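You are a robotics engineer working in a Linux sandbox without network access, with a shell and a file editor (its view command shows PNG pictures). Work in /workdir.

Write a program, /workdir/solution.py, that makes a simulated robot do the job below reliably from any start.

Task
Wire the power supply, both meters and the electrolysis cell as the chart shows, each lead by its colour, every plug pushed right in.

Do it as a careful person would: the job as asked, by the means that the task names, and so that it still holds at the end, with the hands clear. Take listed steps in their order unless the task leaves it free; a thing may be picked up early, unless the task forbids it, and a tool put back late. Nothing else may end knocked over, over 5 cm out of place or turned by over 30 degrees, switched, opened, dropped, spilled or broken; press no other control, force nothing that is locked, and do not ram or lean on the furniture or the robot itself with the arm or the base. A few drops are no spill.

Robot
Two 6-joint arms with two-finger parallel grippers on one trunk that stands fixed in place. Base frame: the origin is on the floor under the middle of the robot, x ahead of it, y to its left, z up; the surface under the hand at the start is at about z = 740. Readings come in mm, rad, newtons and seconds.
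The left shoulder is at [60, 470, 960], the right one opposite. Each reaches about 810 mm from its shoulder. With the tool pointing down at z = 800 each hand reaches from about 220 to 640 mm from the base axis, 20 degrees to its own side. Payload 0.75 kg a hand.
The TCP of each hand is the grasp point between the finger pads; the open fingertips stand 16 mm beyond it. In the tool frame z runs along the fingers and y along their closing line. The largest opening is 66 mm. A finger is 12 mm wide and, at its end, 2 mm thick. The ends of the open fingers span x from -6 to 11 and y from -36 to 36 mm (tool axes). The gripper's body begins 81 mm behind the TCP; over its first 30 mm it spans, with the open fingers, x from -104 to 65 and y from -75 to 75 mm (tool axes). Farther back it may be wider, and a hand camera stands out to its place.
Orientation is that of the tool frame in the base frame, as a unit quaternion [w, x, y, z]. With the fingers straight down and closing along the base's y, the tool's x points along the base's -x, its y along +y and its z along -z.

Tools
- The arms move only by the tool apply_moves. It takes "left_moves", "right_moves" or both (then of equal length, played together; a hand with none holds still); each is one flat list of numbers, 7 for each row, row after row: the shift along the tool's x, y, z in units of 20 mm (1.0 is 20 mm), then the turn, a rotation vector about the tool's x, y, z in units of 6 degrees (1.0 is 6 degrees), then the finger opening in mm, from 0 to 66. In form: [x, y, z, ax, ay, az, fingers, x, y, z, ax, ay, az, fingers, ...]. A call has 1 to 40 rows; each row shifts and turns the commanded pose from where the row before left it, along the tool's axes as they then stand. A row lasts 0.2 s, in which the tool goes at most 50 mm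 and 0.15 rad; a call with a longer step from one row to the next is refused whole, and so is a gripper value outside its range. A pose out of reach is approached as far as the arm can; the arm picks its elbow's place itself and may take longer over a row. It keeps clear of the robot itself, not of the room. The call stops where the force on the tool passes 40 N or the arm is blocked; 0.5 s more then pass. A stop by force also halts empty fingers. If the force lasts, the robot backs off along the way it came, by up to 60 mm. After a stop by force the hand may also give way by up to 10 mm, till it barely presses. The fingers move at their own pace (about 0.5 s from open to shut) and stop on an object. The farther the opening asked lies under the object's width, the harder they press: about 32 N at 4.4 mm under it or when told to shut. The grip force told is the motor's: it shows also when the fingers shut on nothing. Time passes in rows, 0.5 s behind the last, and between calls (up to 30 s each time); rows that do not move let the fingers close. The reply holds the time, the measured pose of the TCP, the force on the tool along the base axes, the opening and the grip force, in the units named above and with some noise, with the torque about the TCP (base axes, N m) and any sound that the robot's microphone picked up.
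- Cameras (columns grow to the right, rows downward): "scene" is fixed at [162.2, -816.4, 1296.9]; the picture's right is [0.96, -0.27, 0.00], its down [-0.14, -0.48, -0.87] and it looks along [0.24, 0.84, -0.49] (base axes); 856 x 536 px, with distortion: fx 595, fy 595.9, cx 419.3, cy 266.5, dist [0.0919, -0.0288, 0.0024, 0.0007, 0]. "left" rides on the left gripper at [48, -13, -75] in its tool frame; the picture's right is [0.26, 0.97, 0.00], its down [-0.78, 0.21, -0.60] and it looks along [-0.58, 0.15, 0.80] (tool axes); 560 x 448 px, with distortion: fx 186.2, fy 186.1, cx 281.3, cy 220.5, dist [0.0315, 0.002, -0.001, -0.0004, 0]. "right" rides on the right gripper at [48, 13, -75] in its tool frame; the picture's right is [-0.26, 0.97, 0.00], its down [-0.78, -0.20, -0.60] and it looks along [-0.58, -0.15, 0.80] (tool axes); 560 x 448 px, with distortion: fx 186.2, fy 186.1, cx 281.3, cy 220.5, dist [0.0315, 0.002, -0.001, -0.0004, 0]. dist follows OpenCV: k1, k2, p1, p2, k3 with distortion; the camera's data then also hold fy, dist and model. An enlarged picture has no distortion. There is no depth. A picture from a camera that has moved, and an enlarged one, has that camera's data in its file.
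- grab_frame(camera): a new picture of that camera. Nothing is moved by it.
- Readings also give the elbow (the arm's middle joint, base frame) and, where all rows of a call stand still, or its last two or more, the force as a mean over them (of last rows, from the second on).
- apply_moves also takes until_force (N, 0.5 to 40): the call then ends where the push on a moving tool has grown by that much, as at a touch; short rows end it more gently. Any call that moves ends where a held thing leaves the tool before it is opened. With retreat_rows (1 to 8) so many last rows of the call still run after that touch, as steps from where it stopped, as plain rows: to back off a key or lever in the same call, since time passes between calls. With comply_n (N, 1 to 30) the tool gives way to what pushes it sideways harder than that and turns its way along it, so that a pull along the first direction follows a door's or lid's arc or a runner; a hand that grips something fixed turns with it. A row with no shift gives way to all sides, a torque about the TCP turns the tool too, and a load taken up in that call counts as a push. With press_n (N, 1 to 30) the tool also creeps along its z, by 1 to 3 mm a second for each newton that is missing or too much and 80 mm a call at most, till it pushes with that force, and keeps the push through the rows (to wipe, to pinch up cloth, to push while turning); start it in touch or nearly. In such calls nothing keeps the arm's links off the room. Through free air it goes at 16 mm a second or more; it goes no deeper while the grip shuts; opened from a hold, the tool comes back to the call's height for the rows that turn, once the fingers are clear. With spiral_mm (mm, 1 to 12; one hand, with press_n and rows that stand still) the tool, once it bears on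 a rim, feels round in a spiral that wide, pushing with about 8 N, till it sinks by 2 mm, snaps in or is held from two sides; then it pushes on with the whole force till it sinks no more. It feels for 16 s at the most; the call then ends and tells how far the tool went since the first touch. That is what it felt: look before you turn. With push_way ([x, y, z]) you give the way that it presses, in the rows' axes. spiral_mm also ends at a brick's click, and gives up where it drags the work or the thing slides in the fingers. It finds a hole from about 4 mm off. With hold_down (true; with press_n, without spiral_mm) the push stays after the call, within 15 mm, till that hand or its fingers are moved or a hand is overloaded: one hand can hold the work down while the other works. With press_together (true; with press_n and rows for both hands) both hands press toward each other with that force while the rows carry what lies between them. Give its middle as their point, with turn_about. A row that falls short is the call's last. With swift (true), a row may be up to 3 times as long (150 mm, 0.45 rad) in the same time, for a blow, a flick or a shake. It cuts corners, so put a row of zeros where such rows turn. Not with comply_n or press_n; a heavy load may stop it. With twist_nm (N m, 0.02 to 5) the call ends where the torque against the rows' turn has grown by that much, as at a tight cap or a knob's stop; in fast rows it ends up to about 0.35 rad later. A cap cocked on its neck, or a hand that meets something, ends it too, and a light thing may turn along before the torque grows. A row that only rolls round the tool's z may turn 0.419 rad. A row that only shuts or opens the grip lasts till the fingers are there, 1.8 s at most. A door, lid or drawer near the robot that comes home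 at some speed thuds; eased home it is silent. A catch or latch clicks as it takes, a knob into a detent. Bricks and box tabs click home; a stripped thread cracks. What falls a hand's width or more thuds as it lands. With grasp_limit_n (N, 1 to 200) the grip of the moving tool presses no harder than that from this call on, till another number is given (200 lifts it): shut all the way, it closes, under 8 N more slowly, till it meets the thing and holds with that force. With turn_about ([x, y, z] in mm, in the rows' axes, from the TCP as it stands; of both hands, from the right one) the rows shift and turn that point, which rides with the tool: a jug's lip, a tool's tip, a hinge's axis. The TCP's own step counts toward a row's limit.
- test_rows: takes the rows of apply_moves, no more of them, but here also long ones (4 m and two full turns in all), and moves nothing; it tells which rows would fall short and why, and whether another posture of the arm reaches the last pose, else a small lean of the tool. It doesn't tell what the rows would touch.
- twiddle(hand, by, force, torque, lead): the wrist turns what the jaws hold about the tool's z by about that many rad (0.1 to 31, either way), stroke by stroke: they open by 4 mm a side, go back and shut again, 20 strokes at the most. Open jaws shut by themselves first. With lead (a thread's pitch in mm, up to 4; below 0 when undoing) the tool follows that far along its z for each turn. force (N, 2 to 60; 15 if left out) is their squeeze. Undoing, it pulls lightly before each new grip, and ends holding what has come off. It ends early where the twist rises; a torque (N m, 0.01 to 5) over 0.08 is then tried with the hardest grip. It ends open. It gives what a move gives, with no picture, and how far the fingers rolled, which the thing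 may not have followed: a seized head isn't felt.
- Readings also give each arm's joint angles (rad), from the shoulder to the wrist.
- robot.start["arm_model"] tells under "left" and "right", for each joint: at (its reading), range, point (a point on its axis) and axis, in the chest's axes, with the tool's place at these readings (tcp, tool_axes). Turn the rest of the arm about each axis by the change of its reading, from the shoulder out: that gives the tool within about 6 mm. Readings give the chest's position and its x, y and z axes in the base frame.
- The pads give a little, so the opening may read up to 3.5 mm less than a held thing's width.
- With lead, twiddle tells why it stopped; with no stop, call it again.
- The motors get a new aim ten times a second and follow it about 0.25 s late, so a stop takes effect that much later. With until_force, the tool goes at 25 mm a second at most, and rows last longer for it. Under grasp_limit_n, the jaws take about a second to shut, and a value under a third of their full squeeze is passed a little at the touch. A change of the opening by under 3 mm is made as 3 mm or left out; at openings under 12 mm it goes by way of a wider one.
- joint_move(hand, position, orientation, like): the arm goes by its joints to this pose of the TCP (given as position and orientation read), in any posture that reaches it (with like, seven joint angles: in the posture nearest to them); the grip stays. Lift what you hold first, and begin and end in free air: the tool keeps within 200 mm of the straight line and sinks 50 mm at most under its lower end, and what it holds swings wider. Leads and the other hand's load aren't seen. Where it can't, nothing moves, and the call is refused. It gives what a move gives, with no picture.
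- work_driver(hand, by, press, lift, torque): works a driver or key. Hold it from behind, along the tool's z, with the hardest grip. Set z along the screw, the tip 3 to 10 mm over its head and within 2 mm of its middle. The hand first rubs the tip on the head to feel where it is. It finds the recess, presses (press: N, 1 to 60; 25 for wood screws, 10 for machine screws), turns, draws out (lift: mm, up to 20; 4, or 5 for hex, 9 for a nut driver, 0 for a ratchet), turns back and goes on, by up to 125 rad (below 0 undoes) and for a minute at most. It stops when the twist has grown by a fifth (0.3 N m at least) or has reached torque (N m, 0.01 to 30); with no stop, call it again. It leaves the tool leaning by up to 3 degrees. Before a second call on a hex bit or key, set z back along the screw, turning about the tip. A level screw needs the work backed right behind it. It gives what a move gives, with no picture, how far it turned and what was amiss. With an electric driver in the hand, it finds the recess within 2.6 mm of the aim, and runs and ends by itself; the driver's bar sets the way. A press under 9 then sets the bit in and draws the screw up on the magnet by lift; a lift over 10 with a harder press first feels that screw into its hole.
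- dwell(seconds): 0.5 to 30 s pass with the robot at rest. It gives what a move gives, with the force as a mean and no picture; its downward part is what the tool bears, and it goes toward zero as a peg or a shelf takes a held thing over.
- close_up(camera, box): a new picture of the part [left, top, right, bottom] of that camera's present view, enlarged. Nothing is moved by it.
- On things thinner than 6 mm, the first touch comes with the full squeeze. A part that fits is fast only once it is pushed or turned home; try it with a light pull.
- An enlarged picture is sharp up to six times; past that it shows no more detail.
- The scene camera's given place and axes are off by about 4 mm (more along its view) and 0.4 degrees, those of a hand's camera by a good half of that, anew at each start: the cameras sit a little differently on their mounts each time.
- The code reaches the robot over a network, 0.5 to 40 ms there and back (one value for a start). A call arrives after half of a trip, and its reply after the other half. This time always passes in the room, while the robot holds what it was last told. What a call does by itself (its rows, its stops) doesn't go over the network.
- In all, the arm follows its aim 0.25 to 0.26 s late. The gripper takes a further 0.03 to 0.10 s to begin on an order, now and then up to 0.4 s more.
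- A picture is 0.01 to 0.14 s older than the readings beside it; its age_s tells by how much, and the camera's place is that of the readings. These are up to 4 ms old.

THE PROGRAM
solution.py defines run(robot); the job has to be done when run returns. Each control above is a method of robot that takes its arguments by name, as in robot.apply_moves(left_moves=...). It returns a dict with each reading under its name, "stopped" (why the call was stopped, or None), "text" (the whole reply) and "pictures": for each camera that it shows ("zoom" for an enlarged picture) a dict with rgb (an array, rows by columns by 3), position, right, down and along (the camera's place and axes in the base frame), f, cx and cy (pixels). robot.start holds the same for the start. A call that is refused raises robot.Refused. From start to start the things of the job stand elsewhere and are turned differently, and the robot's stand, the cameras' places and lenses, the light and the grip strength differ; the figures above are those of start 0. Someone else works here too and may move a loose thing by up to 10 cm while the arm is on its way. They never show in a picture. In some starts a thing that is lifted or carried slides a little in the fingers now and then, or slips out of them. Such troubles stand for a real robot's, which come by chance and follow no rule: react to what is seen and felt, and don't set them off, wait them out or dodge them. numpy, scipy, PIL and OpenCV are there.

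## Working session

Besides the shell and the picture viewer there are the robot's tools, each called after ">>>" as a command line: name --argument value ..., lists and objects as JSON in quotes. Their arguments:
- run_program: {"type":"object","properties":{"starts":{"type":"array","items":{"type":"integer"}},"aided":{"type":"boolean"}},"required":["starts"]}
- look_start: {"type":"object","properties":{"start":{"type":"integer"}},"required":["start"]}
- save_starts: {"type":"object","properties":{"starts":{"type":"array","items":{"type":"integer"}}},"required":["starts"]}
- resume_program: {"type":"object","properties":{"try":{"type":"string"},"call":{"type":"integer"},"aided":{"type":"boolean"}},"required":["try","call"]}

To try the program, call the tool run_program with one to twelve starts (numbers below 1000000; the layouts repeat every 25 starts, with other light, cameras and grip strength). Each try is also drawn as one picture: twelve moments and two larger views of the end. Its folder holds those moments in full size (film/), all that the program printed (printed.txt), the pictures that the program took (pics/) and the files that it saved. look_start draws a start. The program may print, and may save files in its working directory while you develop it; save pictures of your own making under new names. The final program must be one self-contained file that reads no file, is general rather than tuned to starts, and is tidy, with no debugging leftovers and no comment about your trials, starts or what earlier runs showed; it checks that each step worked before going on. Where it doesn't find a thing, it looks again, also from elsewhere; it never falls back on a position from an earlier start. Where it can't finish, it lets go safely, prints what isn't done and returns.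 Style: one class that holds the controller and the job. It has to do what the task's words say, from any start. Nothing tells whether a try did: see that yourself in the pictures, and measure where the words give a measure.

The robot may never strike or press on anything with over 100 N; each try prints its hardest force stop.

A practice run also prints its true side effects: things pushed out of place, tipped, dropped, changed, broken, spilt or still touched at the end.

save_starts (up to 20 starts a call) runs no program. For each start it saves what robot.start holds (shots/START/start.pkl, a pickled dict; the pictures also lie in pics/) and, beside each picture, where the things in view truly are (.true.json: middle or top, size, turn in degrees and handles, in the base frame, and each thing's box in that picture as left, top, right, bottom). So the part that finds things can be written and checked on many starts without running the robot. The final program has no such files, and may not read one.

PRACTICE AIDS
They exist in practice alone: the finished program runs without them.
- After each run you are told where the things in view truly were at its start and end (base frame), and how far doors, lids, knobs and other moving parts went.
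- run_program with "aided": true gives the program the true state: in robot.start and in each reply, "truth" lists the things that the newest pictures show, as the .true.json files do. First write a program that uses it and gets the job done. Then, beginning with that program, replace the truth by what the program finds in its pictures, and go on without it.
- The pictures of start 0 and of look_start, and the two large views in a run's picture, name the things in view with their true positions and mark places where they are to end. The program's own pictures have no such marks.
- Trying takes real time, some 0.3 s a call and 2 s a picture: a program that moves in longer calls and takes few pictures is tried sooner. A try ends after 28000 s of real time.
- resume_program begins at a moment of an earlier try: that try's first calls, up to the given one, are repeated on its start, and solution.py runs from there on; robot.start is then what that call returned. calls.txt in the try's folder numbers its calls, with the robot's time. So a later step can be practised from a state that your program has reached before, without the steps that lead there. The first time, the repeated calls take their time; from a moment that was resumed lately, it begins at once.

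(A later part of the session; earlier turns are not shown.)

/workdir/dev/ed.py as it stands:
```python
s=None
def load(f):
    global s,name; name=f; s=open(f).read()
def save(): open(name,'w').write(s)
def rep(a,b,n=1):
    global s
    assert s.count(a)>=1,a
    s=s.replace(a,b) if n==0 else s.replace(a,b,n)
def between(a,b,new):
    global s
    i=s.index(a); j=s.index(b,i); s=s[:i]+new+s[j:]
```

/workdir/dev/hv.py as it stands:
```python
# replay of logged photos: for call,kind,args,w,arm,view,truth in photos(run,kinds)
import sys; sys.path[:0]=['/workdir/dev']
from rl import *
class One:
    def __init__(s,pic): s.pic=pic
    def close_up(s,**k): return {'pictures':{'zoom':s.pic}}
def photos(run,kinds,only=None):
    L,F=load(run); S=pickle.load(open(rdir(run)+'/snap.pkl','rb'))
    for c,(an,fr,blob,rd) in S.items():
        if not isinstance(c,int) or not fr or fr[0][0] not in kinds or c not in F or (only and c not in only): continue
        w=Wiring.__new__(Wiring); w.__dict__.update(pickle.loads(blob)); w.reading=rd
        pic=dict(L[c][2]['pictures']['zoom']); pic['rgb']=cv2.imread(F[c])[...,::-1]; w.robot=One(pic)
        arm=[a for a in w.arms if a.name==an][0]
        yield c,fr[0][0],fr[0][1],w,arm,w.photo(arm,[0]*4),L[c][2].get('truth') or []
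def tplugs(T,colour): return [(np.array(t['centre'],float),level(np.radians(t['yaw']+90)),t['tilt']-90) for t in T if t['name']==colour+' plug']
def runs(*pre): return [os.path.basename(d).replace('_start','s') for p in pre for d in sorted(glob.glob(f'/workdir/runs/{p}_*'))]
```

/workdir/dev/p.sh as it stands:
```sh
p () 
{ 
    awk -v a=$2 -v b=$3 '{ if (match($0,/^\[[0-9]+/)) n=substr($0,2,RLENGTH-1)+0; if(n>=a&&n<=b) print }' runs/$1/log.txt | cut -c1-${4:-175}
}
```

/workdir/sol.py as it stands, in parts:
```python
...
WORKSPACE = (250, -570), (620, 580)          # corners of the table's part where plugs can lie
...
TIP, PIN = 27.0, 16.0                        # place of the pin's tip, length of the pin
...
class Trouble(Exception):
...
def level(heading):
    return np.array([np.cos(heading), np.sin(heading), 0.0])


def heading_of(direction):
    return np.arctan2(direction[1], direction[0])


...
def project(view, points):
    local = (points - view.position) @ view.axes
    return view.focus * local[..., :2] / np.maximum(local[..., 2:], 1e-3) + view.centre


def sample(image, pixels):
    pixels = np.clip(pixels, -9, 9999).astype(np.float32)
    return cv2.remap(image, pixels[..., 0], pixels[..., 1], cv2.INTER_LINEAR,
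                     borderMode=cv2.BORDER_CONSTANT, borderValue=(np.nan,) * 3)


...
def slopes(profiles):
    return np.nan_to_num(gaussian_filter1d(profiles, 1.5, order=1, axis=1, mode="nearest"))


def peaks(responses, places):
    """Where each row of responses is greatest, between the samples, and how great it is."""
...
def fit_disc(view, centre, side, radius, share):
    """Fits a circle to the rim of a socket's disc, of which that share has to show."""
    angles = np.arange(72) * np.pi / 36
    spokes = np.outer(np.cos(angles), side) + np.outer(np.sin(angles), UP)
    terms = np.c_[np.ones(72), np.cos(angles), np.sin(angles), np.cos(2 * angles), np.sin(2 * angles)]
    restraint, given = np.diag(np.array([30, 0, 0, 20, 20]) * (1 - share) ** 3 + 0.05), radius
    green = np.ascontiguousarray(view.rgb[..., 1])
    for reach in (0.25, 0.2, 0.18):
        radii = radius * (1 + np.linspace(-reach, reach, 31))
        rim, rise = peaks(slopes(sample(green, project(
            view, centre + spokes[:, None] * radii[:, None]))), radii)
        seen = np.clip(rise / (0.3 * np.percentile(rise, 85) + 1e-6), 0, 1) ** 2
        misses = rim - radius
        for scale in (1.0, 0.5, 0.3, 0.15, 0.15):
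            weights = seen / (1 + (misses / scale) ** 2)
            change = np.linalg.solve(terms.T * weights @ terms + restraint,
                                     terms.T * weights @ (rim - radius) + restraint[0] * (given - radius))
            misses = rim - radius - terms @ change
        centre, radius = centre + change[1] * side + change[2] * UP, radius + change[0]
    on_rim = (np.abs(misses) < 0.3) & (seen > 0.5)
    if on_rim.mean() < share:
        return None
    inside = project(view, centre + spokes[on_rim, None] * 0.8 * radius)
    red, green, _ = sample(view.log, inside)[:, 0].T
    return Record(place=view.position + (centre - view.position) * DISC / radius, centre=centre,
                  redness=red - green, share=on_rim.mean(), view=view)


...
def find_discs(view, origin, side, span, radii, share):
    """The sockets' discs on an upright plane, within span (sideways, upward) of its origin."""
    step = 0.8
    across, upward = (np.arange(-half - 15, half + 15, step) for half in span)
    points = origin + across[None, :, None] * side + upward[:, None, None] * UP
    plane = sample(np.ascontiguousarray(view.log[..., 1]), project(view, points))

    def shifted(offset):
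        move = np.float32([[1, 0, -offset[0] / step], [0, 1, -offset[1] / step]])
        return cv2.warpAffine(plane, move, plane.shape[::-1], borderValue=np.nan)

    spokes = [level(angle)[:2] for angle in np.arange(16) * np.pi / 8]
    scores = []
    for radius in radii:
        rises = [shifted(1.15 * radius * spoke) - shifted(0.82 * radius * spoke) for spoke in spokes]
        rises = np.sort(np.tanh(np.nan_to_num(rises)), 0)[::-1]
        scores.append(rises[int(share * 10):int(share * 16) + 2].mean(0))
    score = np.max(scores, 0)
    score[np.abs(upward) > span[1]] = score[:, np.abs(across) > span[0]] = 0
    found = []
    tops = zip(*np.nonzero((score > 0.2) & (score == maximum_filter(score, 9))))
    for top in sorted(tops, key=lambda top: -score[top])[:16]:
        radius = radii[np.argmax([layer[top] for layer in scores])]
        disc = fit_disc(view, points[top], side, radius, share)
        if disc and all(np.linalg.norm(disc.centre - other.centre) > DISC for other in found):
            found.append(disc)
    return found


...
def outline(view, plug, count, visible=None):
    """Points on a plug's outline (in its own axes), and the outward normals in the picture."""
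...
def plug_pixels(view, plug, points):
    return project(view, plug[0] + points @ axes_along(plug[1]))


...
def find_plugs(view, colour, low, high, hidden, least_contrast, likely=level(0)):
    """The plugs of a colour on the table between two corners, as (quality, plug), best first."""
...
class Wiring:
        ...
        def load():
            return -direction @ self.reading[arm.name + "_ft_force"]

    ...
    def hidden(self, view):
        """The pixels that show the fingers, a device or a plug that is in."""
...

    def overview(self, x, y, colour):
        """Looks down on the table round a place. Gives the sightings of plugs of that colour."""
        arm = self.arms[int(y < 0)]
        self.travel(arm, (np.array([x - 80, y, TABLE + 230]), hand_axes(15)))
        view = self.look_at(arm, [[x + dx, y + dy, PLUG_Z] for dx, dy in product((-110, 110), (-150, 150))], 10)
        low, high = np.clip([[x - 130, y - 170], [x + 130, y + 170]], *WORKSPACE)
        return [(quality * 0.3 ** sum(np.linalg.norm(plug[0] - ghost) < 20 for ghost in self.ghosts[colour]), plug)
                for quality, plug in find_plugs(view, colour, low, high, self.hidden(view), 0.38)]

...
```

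View /workdir/v/m.png

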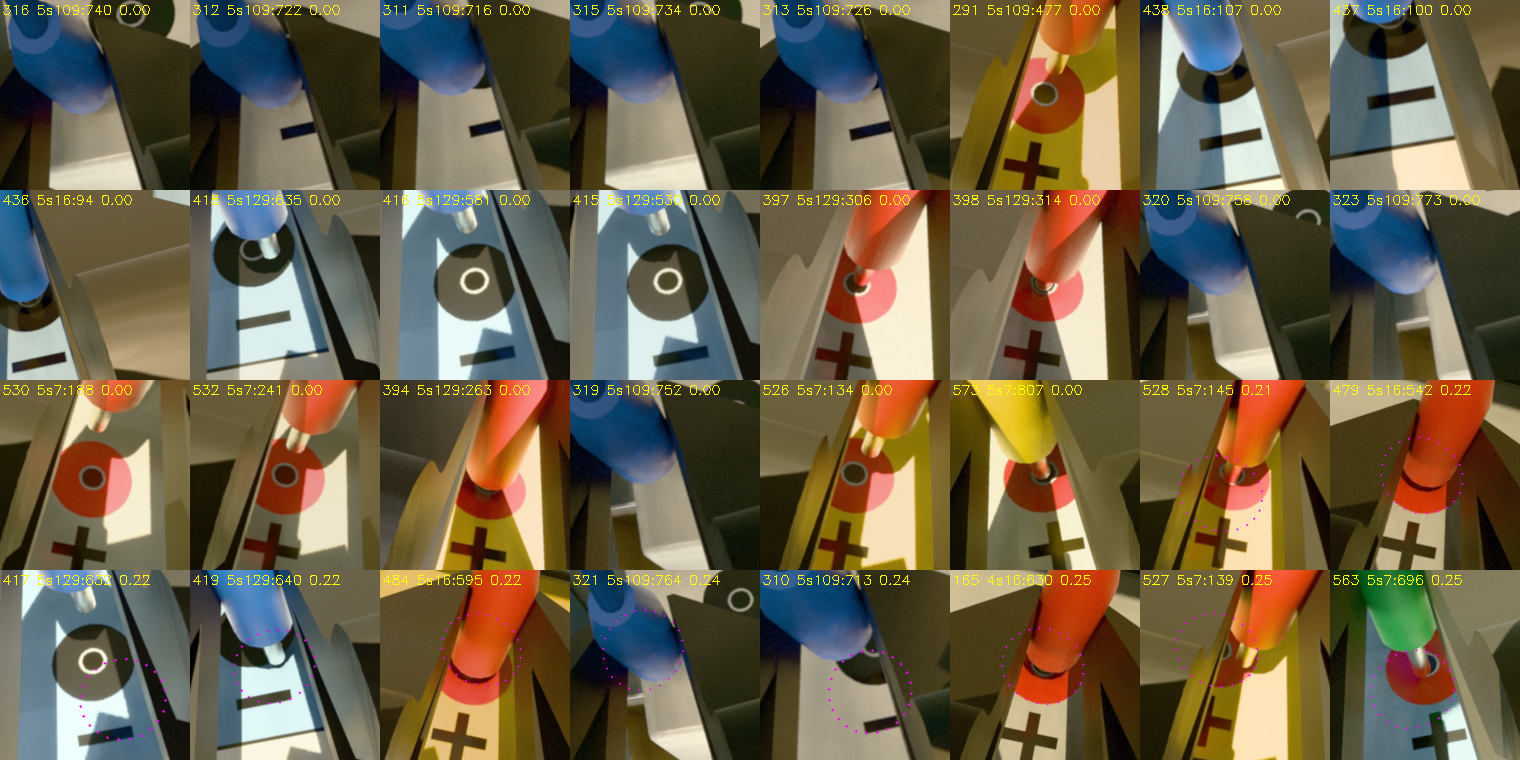

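```bash
cd /workdir; . dev/p.sh; p 025_start109 168 184 190; p 025_start109 686 716 190 | grep -v "play tip"; p 025_start109 810 938 170 | grep -v "play tip\|set_grip";  echo; p 025_start3 290 322 190 | grep -v "play tip"
```

```text
[168 247s] search blue calls 2 [ 371.3 -329.5  745.8] h-40.6 p-0.2 true [366.0, -335.0, 746.0] h-42 p0 | [ 439.8 -223.2  745.9] h-26.8 p-0.2 true [437.0, -230.0, 746.0] h-27 p-2
[170 252s] search green calls 2 [442.9 -29.4 745.9] h8.4 p-0.2 true [445.0, -40.0, 746.0] h6 p0 | [ 457.4 -139.8  745.9] h4.0 p-0.3 true [457.0, -149.0, 746.0] h6 p0
[172 258s] sight_sockets [('cel', 0, 1.0), ('cel', 1, 1.0), ('cel', 2, 1.0)] moved [-0.1 -2.   0. ] hand [ 0.6  1.9 -3.5] now [520.2 -96.2   3.8] true [ 523.1 -111.1] 3
[174] TROUBLE the green plug can't be taken as planned
[174 261s] plan_relay ('cell', 1) right (25, 180, 0, 0) from [427.1 -26.5 745.8] h-175.5 p0.2 to [408.4 -62.9 746. ] h-83.8 p0.0
[176] TROUBLE the green plug can't be taken as planned
[176 272s] plan_relay ('cell', 1) right (25, 0, 0, 7) from [441.4 -24.9 745.8] h7.2 p-0.1 to [428.4 -69.9 746. ] h0.0 p0.0
[178] TROUBLE the green plug can't be taken as planned
[178 280s] plan_relay ('cell', 1) right (25, 180, 0, -6) from [427.4 -26.6 745.8] h-174.7 p0.2 to [408.4 -56.6 746. ] h-83.0 p0.0
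[180] TROUBLE the green plug can't be taken as planned
[180 290s] plan_relay ('cell', 1) right (25, 0, 0, 0) from [441.6 -24.8 745.8] h7.5 p-0.1 to [428.4 -69.8 746. ] h0.0 p0.0
[182 298s] sight_loose green [441.1 -24.6 745.8] h7.3 p-0.2 true [445.0, -40.0, 746.0] h6 p0 
[687 918s] sight_sockets [('cel', 2, 0.64), ('cel', 3, 1.0)] moved [-0.9  0.9  0.1] hand [ 1.3 -1.5 -0.5] now [ 533.  -106.2    0.3] true [ 536. -110.] 0
[691] TROUBLE the blue plug can't be taken as planned
[693 929s] sight_sockets [('cel', 2, 0.76), ('cel', 3, 1.0)] moved [ 0.3  0.1 -0.1] hand [-0.7 -0.1  0.5] now [ 533.3 -106.1    0.3] true [ 536. -110.] 0
[695 933s] sight_loose blue [ 517.9 -190.6  746. ] h-32.9 p-0.2 true [514.0, -190.0, 749.0] h-37 p-16 
[707 947s] set_grip {'grasp_limit_n': 15} pad [ 512.1 -185.7  747.4] F [-6.3, -5.4, 7.7] w 11.2 15.2
[708 948s] set_grip {'grasp_limit_n': 200} pad [ 512.4 -185.5  747.4] F [-8.2, -4.4, 7.4] w 10.8 29.7
[710 950s] sight_held [ 488.5 -173.8  773. ] h-33.5 p-15.0 true [488.0, -176.0, 775.0] h-36 p-17 change [ 2.5 -0.8 -2.5] [-0.1 14.6 -0.2] pad [ 3.1 -1.8 13.8]
[710 950s] take right blue (30, 0, 0, 0) width 10.4 grip 29.9
[713 956s] sight_sockets [('cel', 3, 0.24)] moved [0.5 0.9 0. ] hand [-0.8 -1.9 -5.2] now [ 533.8 -105.3    0.3] true [ 536. -110.] 0
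[715 958s] sight_held [ 490.1 -171.1  775.8] h0.3 p-1.1 true [498.0, -180.0, 784.0] h0 p-1 change [ 1.3  0.1 -1. ] [0.1 0.8 0.1] pad [ 3.1 -1.8 13.7]
[716 958s] sight_sockets NONE [('cell', 3)] moved [0. 0. 0.] hand [0. 0. 0.] now [ 533.8 -105.3    0.3] true [ 536. -110.] 0
[810] TROUBLE the blue plug didn't find its socket
[846 1120s] search blue calls 33 [ 472.7 -172.3  746. ] h-5.1 p0.0 true [496.0, -190.0, 750.0] h-5 p-20
[846 1120s] plan_relay ('cell', 3) right (38, -25, 0, 7) from [ 472.7 -172.3  746. ] h-5.1 p0.0 to [ 426.4 -202.3  746. ] h0.0 p0.0
[849] TROUBLE the blue plug can't be taken as planned
[849] TROUBLE a plug lies where no hand can take it
[849 1136s] plan_relay ('cell', 3) right (38, 180, 0, 0) from [ 462.9 -163.9  746. ] h179.1 p0.1 to [ 426.4 -193.9  746. ] h87.4 p0.0
[851] TROUBLE the blue plug isn't where it was
[888 1227s] search blue calls 37 [ 491.  -184.   745.9] h-8.5 p-0.2 true [496.0, -190.0, 750.0] h-5 p-20
[891 1234s] sight_sockets NONE [('cell', 2), ('cell', 3)] moved [0. 0. 0.] hand [0. 0. 0.] now [ 520.2 -127.4   -3.3] true [ 536. -110.] 0
[895 1237s] survey_from right sup 519.5,273.9,-8.6 amm 548.6,103.2,-1.1 cel 543.6,-97.3,-1.0 vol 533.1,-282.9,-2.5 t[  5.7  -0.8 -12.4] w[ 0.8  0.2 -5.2] s2.2
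[895 1237s] locate cell sup 519.5,273.9,-8.6 amm 548.6,103.2,-1.1 cel 543.6,-97.3,-1.0 vol 533.1,-282.9,-2.5
[897 1244s] sight_sockets [('cel', 2, 0.74), ('cel', 3, 1.0)] moved [-0.1 -4.5 -0.4] hand [0.1 0.2 7.4] now [ 543.5 -101.8   -1.4] true [ 536. -110.] 0
[901 1248s] sight_loose blue [ 508.5 -177.9  746. ] h-2.8 p-0.1 true [496.0, -190.0, 750.0] h-5 p-20 
[918 1266s] sight_held [ 473.  -177.   770.3] h-2.3 p-15.8 true [465.0, -190.0, 778.0] h-5 p-20 change [ 4.6 -1.3 -3.3] [-0.1 15.5 -0.2] pad [ 3.1 -1.8 13.7]
[918 1266s] take right blue (30, 0, 0, 0) width 10.8 grip 28.5
[921 1271s] sight_sockets NONE [('cell', 3)] moved [0. 0. 0.] hand [0. 0. 0.] now [ 543.5 -101.8   -1.4] true [ 536. -110.] 0
[921] TROUBLE the socket of the cell isn't where it was
[932 1292s] search blue calls 6 [ 508.3 -191.8  745.9] h1.3 p-0.1 true [497.0, -190.0, 751.0] h-7 p-22
[932 1292s] plan_relay ('cell', 3) right (38, 0, 0, 7) from [ 508.3 -191.8  745.9] h1.3 p-0.1 to [ 451.9 -161.8  746. ] h0.0 p0.0
[936] TROUBLE the blue plug can't be taken as planned
[936 1309s] plan_relay ('cell', 3) right (25, 155, 16, -6) from [ 478.3 -173.9  746. ] h170.6 p-0.0 to [ 451.9 -203.9  746. ] h78.9 p0.0
[938] TROUBLE the blue plug can't be taken as planned
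Traceback (most recent call last):
  File "solution.py", line 1455, in g
    try: r=f(w,*a,**k)
           ~^^^^^^^^^^
  File "solution.py", line 1365, in wire_next
    self.wire(pairs[socket], socket)
    ~~~~~~~~~^^^^^^^^^^^^^^^^^^^^^^^
  File "solution.py", line 1337, in wire
    return self.relay(plug, socket)
           ~~~~~~~~~~^^^^^^^^^^^^^^
  File "solution.py", line 1325, in relay
    seen, _ = self.sight_loose(arm, colour, plug, grasp)
              ~~~~~~~~~~~~~~~~^^^^^^^^^^^^^^^^^^^^^^^^^^
  File "solution.py", line 1455, in g
    try: r=f(w,*a,**k)
           ~^^^^^^^^^^
  File "solution.py", line 920, in sight_loose
    raise Trouble(f"the {colour} plug can't be taken as planned")
<run_path>.Trouble: the blue plug can't be taken as planned

During handling of the above exception, another exception occurred:

Traceback (most recent call last):
  File "solution.py", line 1508, in run
    (_EXP or Wiring.run)(w); _P('END',len(w.home),'calls',r.n,'real',round(_tm.time()-t))
    ~~~~~~~~~~~~~~~~~~~~^^^
  File "solution.py", line 1404, in run
    self.attempt(self.wire_next)
    ~~~~~~~~~~~~^^^^^^^^^^^^^^^^
  File "solution.py", line 1386, in attempt
    step(*arguments)
    ~~~~^^^^^^^^^^^^
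  File "solution.py", line 1459, in g
    if _TRUTH['n']>=_MAXT: raise RuntimeError('too many troubles')
                           ^^^^^^^^^^^^^^^^^^^^^^^^^^^^^^^^^^^^^^^
RuntimeError: too many troubles


[293 399s] sight_loose black [358.1 244.3 745.9] h-0.5 p-0.0 true [384.0, 237.0, 746.0] h3 p0 
[306 414s] set_grip {'grasp_limit_n': 15} pad [352.2 244.2 739.6] F [-1.3, 1.5, 3.3] w 10.8 13.3
[307 416s] set_grip {'grasp_limit_n': 200} pad [352.4 244.2 739.6] F [-2.3, 2.0, 3.2] w 10.5 28.8
[309 418s] sight_held [329.5 243.1 769.3] h-0.6 p0.4 true [360.0, 232.0, 775.0] h4 p0 change [0. 0. 0.] [0. 0. 0.] pad [ 2.3 -0.6 12. ]
[309 418s] take left black (38, 0, 0, 0) width 10.5 grip 29.0
[312 423s] sight_sockets [('sup', 0, 0.31)] moved [-1.3  3.6 -0.1] hand [ 1.9 -5.5  4.6] now [460.4 305.7   3.8] true [471.1 298.8] 4
[314 426s] sight_held [412.8 322.5 779.8] h4.6 p1.7 true [443.0, 319.0, 774.0] h8 p-2 change [-0.8 -0.3 -5.2] [-0.4 -2.2 -0.6] pad [ 2.3 -0.6 12. ]
[316 429s] sight_held [416.3 321.  776.9] h4.3 p-1.3 true [443.0, 320.0, 767.0] h7 p-4 change [-3.7 -1.6 -1.1] [-0.3  0.7 -0.5] pad [ 2.3 -0.6 12. ]
[318 432s] sight_held [414.4 323.7 776.4] h4.0 p-0.2 true [443.0, 322.0, 766.0] h7 p-3 change [ 0.3 -0.1 -1.5] [ 0.  -0.6  0.1] pad [ 2.3 -0.6 12. ]
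[319 432s] sight_sockets [('sup', 0, 0.62)] moved [-0.1 -0.3 -0. ] hand [ 0.3  0.6 -0.6] now [460.4 305.4   3.7] true [471.1 298.8] 4
```

```bash
cd /workdir/dev; cat > t41.py <<'EOF'
# overlays of loose sightings: t41.py run:call,call ...
from hv import *
ims=[]
for A in sys.argv[1:]:
  run,cs=A.split(':')
  for c,k,a,w,arm,view,T in photos(run,['overview','sight_loose'],[int(c) for c in cs.split(',')]):
    colour=a['colour']
    if k=='overview': low,high=np.clip([[a['x']-130,a['y']-170],[a['x']+130,a['y']+170]],*WORKSPACE); least=.38; likely=level(0)
    else: p=a['plug']; low,high,least,likely=p[0]-50,p[0]+50,.45,p[1]
    hid=w.hidden(view); F=find_plugs(view,colour,low,high,hid,least,likely)
    im=np.ascontiguousarray((255*(view.rgb[...,::-1]/255)**.7).astype(np.uint8)); im[hid]=im[hid]*[1,.7,.7]
    for q,p in F:
        for u in plug_pixels(view,p,outline(view,p,40)[0]): cv2.circle(im,tuple(u.astype(int)),1,(255,0,255),-1)
        u=plug_pixels(view,p,np.array([TIP,0,0.])).astype(int); cv2.putText(im,'%.2f'%q,tuple(u),0,.7,(255,255,0),2)
    print(c,[(round(float(q),2),p[0],round(np.degrees(heading_of(p[1]))),round(np.degrees(np.arcsin(p[1][2])))) for q,p in F[:3]],[(t[0],t[2]) for t in tplugs(T,colour)])
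    cv2.putText(im,f'{run}:{c}',(2,20),0,.7,(0,255,255),2); ims.append(cv2.resize(im,(400,320)))
while len(ims)%4: ims.append(ims[0]*0)
cv2.imwrite('/workdir/v/m.png',np.vstack([np.hstack(ims[i:i+4]) for i in range(0,len(ims),4)]))
EOF
python3 t41.py 025s109:174,176,178,182,689,691,695,901,934 025s3:291,293 024s10:629,1102
```

```text
174 [(0.03, array([427.1, -26.5, 745.8]), -175, 0)] [(array([445., -40., 746.]), 0), (array([ 457., -149.,  746.]), 0)]
176 [(0.21, array([441.4, -24.9, 745.8]), 7, 0)] [(array([445., -40., 746.]), 0), (array([ 457., -149.,  746.]), 0)]
178 [(0.03, array([427.4, -26.6, 745.8]), -175, 0)] [(array([445., -40., 746.]), 0), (array([ 457., -149.,  746.]), 0)]
182 [(0.42, array([441.1, -24.6, 745.8]), 7, 0)] [(array([445., -40., 746.]), 0), (array([ 457., -149.,  746.]), 0)]
689 [(0.31, array([ 512.5, -188.4,  746. ]), -32, 0)] [(array([ 514., -190.,  749.]), -16), (array([ 525., -310.,  775.]), 0)]
691 [(0.33, array([ 518.7, -191. ,  746. ]), -35, 0)] [(array([ 514., -190.,  749.]), -16), (array([ 525., -310.,  775.]), 0)]
695 [(0.3, array([ 517.9, -190.6,  746. ]), -33, 0)] [(array([ 514., -190.,  749.]), -16), (array([ 525., -310.,  775.]), 0)]
901 [(0.24, array([ 508.5, -177.9,  746. ]), -3, 0)] [(array([ 496., -190.,  750.]), -20), (array([ 525., -310.,  775.]), 0)]
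934 [(0.2, array([ 508.2, -175.3,  746. ]), -9, 0)] [(array([ 497., -190.,  751.]), -22), (array([ 525., -310.,  775.]), 0)]
291 [(0.16, array([362.3, 244.2, 745.7]), 5, 0)] [(array([384., 237., 746.]), 0), (array([ 411., -163.,  746.]), 0)]
293 [(0.23, array([358.1, 244.3, 745.9]), -1, 0)] [(array([384., 237., 746.]), 0), (array([ 411., -163.,  746.]), 0)]
629 [] [(array([432.,  87., 746.]), 0), (array([500., -47., 752.]), -24)]
1102 [(0.44, array([502.4, -65.5, 745.9]), 52, 0), (0.07, array([ 471.5, -103.7,  746. ]), 27, 0)] [(array([525.,  57., 775.]), 0), (array([498., -61., 748.]), -14)]
```

View /workdir/v/m.png

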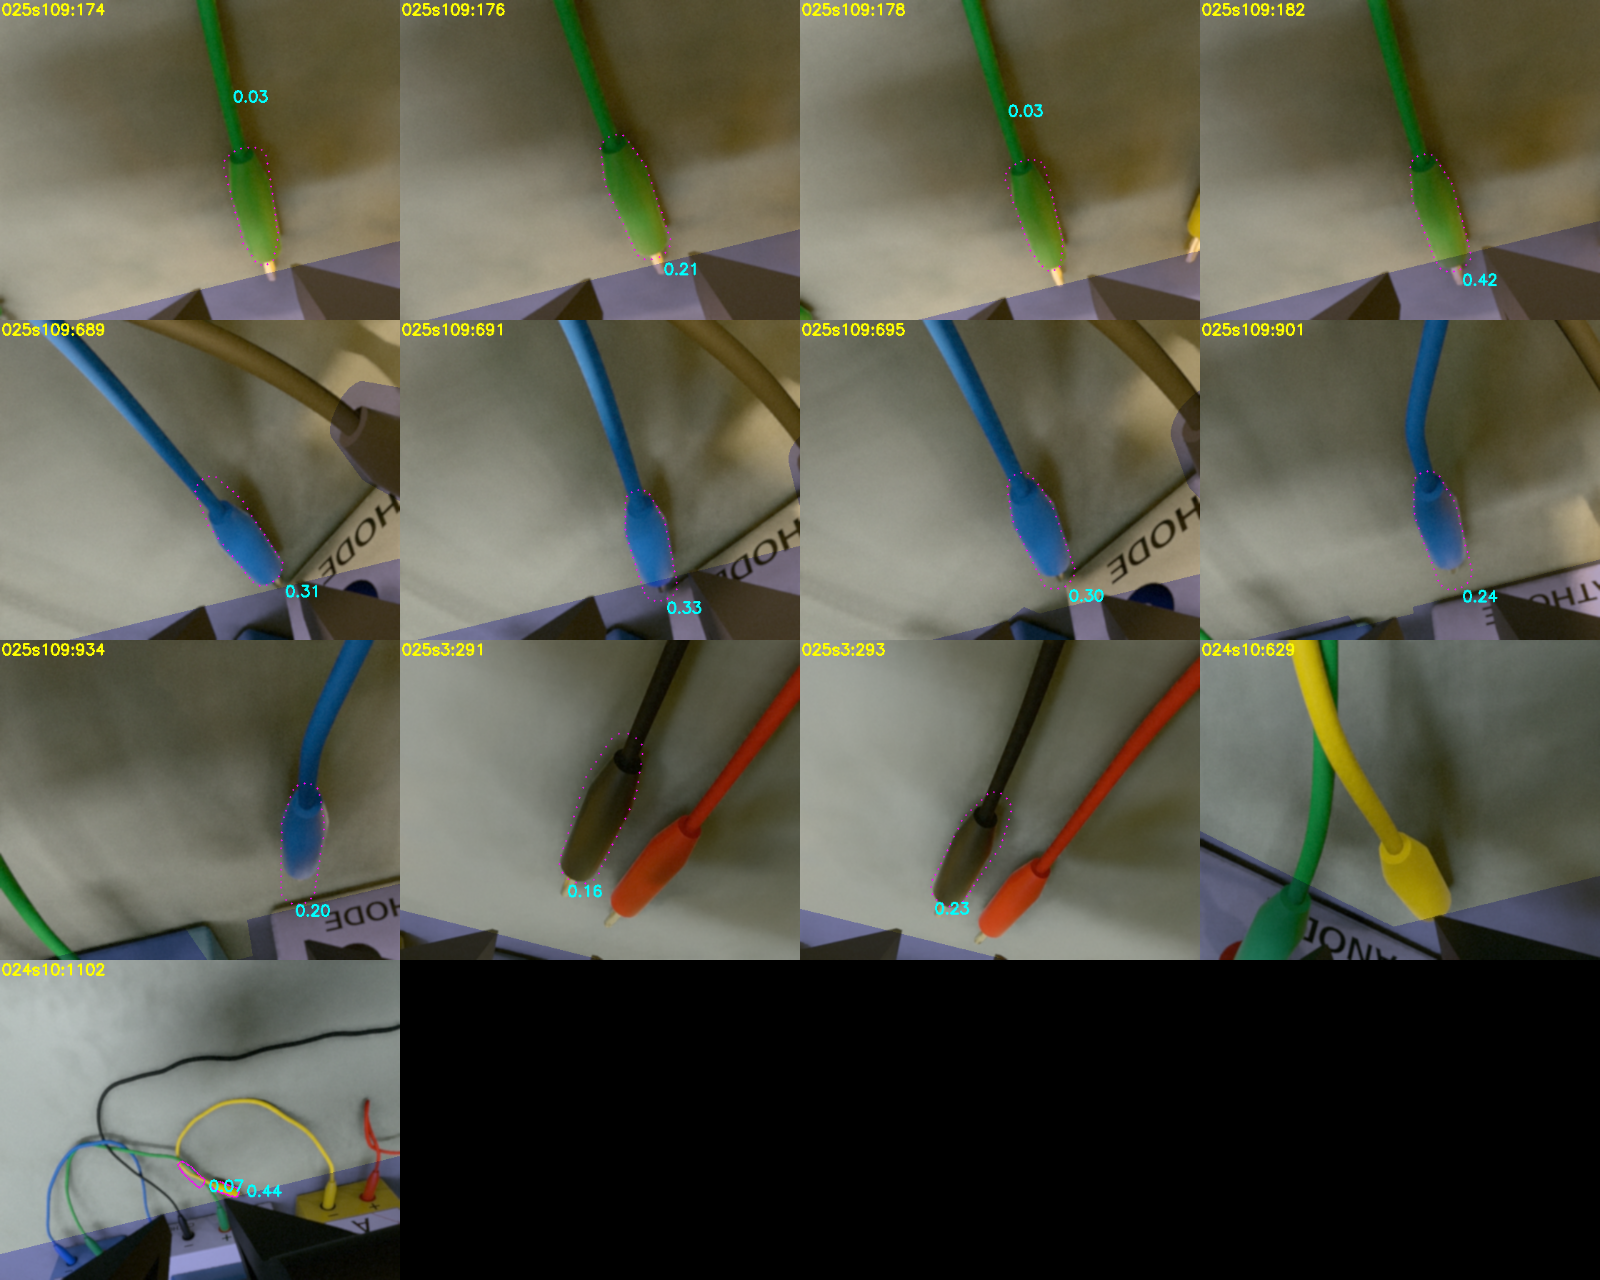

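```bash
cd /workdir; grep -n "cell', 1)" runs/025_start10/log.txt | cut -c1-170; . dev/p.sh;  n=$(grep "push ('cell', 1)" runs/025_start10/log.txt | head -1 | sed 's/^\[\([0-9]*\).*/\1/'); p 025_start10 $((n-5)) $((n+2)); grep -h "sight_plugged" runs/025_*/log.txt | awk '{for(i=1;i<=NF;i++) if($i=="depth") printf "%s ", $(i+1)}' | tr ' ' '\n' | sort -n | uniq -c | awk '{printf "%s:%s ",$2,$1}'
```

```text
285:[511 742s] push light('cell', 1) calls 5 snapped False
287:[512 742s] enter green ('cell', 1) roll 0 tip [10.8  0.3 -0.6]
292:[515 746s] push ('cell', 1) calls 3 snapped True
295:[520 753s] sight_plugged green ('cell', 1) depth 14.7 true [524.0, -77.0, 775.0] h1 p0
528:[830 1155s] sight_plugged green ('cell', 1) depth 14.5 true [523.0, -77.0, 775.0] h0 p1
[510 741s] play tip [11.3  0.1 -0.5] h-0.4 F [-14.2, -7.6, 2.8] w 10.6 true [520.0, -78.0, 775.0] h1 p-1 true [ 536. -103.] 0
[511 742s] play tip [10.7  0.3 -0.4] h-0.6 F [-5.6, -6.1, -1.8] w 10.6 true [519.0, -77.0, 776.0] h0 p-1 true [ 536. -103.] 0
[511 742s] push light('cell', 1) calls 5 snapped False
[512 742s] sight_sockets [('cel', 1, 0.44)] moved [ 0.  0. -0.] hand [ 0.1 -0.  -0.3] now [ 538.4 -102.5   -0.6] true [ 536. -103.] 0
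[512 742s] enter green ('cell', 1) roll 0 tip [10.8  0.3 -0.6]
[513 744s] play tip [11.4  0.2 -1. ] h-1.2 F [-11.0, -4.8, 4.0] w 10.6 true [520.0, -77.0, 775.0] h0 p-1 true [ 536. -103.] 0
   TEXT 514 ['heard: snap']
[514 746s] play tip [15.2  0.4 -0.7] h-0.0 F [-5.9, 0.4, 0.0] w 10.6 true [524.0, -78.0, 775.0] h1 p-1 true [ 536. -103.] 0
[515 746s] play tip [15.1  0.5 -0.5] h-0.2 F [-5.3, -6.9, -3.1] w 10.6 true [524.0, -78.0, 775.0] h1 p-1 true [ 536. -103.] 0
[515 746s] push ('cell', 1) calls 3 snapped True
[516 748s] play tip [15.7  1.   0.2] h-0.1 F [-3.5, -3.9, 0.0] w 23.6 true [524.0, -77.0, 775.0] h1 p0 true [ 536. -103.] 0
None:4 8.2:1 9.1:1 11.0:1 12.6:1 13.4:1 13.5:1 13.7:1 14.3:2 14.4:2 14.5:1 14.6:2 14.7:1 14.8:3 14.9:1 15.0:3 15.1:3 15.2:2 15.3:6 15.4:5 15.5:15 15.6:11 15.7:10 15.8:8 15.9:10 16.0:12 16.1:10 16.2:12 16.3:10 16.4:3 16.5:8 16.6:8 16.7:3 16.8:2 16.9:4 17.0:1 17.1:1 17.2:3 17.5:1 17.6:1 19.8:1 
```

```bash
cd /workdir; cp sol.py dev/sol_025.py; cat > /tmp/e6.py <<'EOF'
import sys; sys.path.insert(0,'/workdir/dev')
from ed import *
load('/workdir/sol.py')
between('''    for reach in (0.25, 0.2, 0.18):''','''        misses = rim - radius
''','''    for reach in (0.25, 0.18, 0.12):
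        parts = np.linspace(-0.2, 0.2, 31)
        radii = radius * (1 + parts)
        profiles = sample(green, project(view, centre + spokes[:, None] * radii[:, None]))
        rises = slopes(profiles / (profiles.mean(1, keepdims=True) + 10))
        rim, rise = peaks(rises * np.exp(-(parts / reach) ** 2), radii)
        seen = np.clip(rise / (0.3 * np.percentile(rise, 85) + 1e-6), 0, 1) ** 2
''')
rep('''        rises = [shifted(1.15 * radius * spoke) - shifted(0.82 * radius * spoke) for spoke in spokes]
        rises = np.sort(np.tanh(np.nan_to_num(rises)), 0)[::-1]
        scores.append(rises[int(share * 10):int(share * 16) + 2].mean(0))
''','''        rises = [shifted(1.12 * radius * spoke) - shifted(0.86 * radius * spoke) for spoke in spokes]
        rises = np.sort(np.tanh(np.nan_to_num(rises) / 0.5), 0)[::-1]
        scores.append(rises[int(share * 10):max(10, int(share * 16) + 2)].mean(0))
''')
save()
EOF
python3 /tmp/e6.py; cd dev; python3 t40.py new
```

```text
576 none 8 <.3 21 median 0.5277777777777778
vs base [-0.01  0.    0.  ] [0.16 0.04 0.08] [0.78 5.06 5.51]
```

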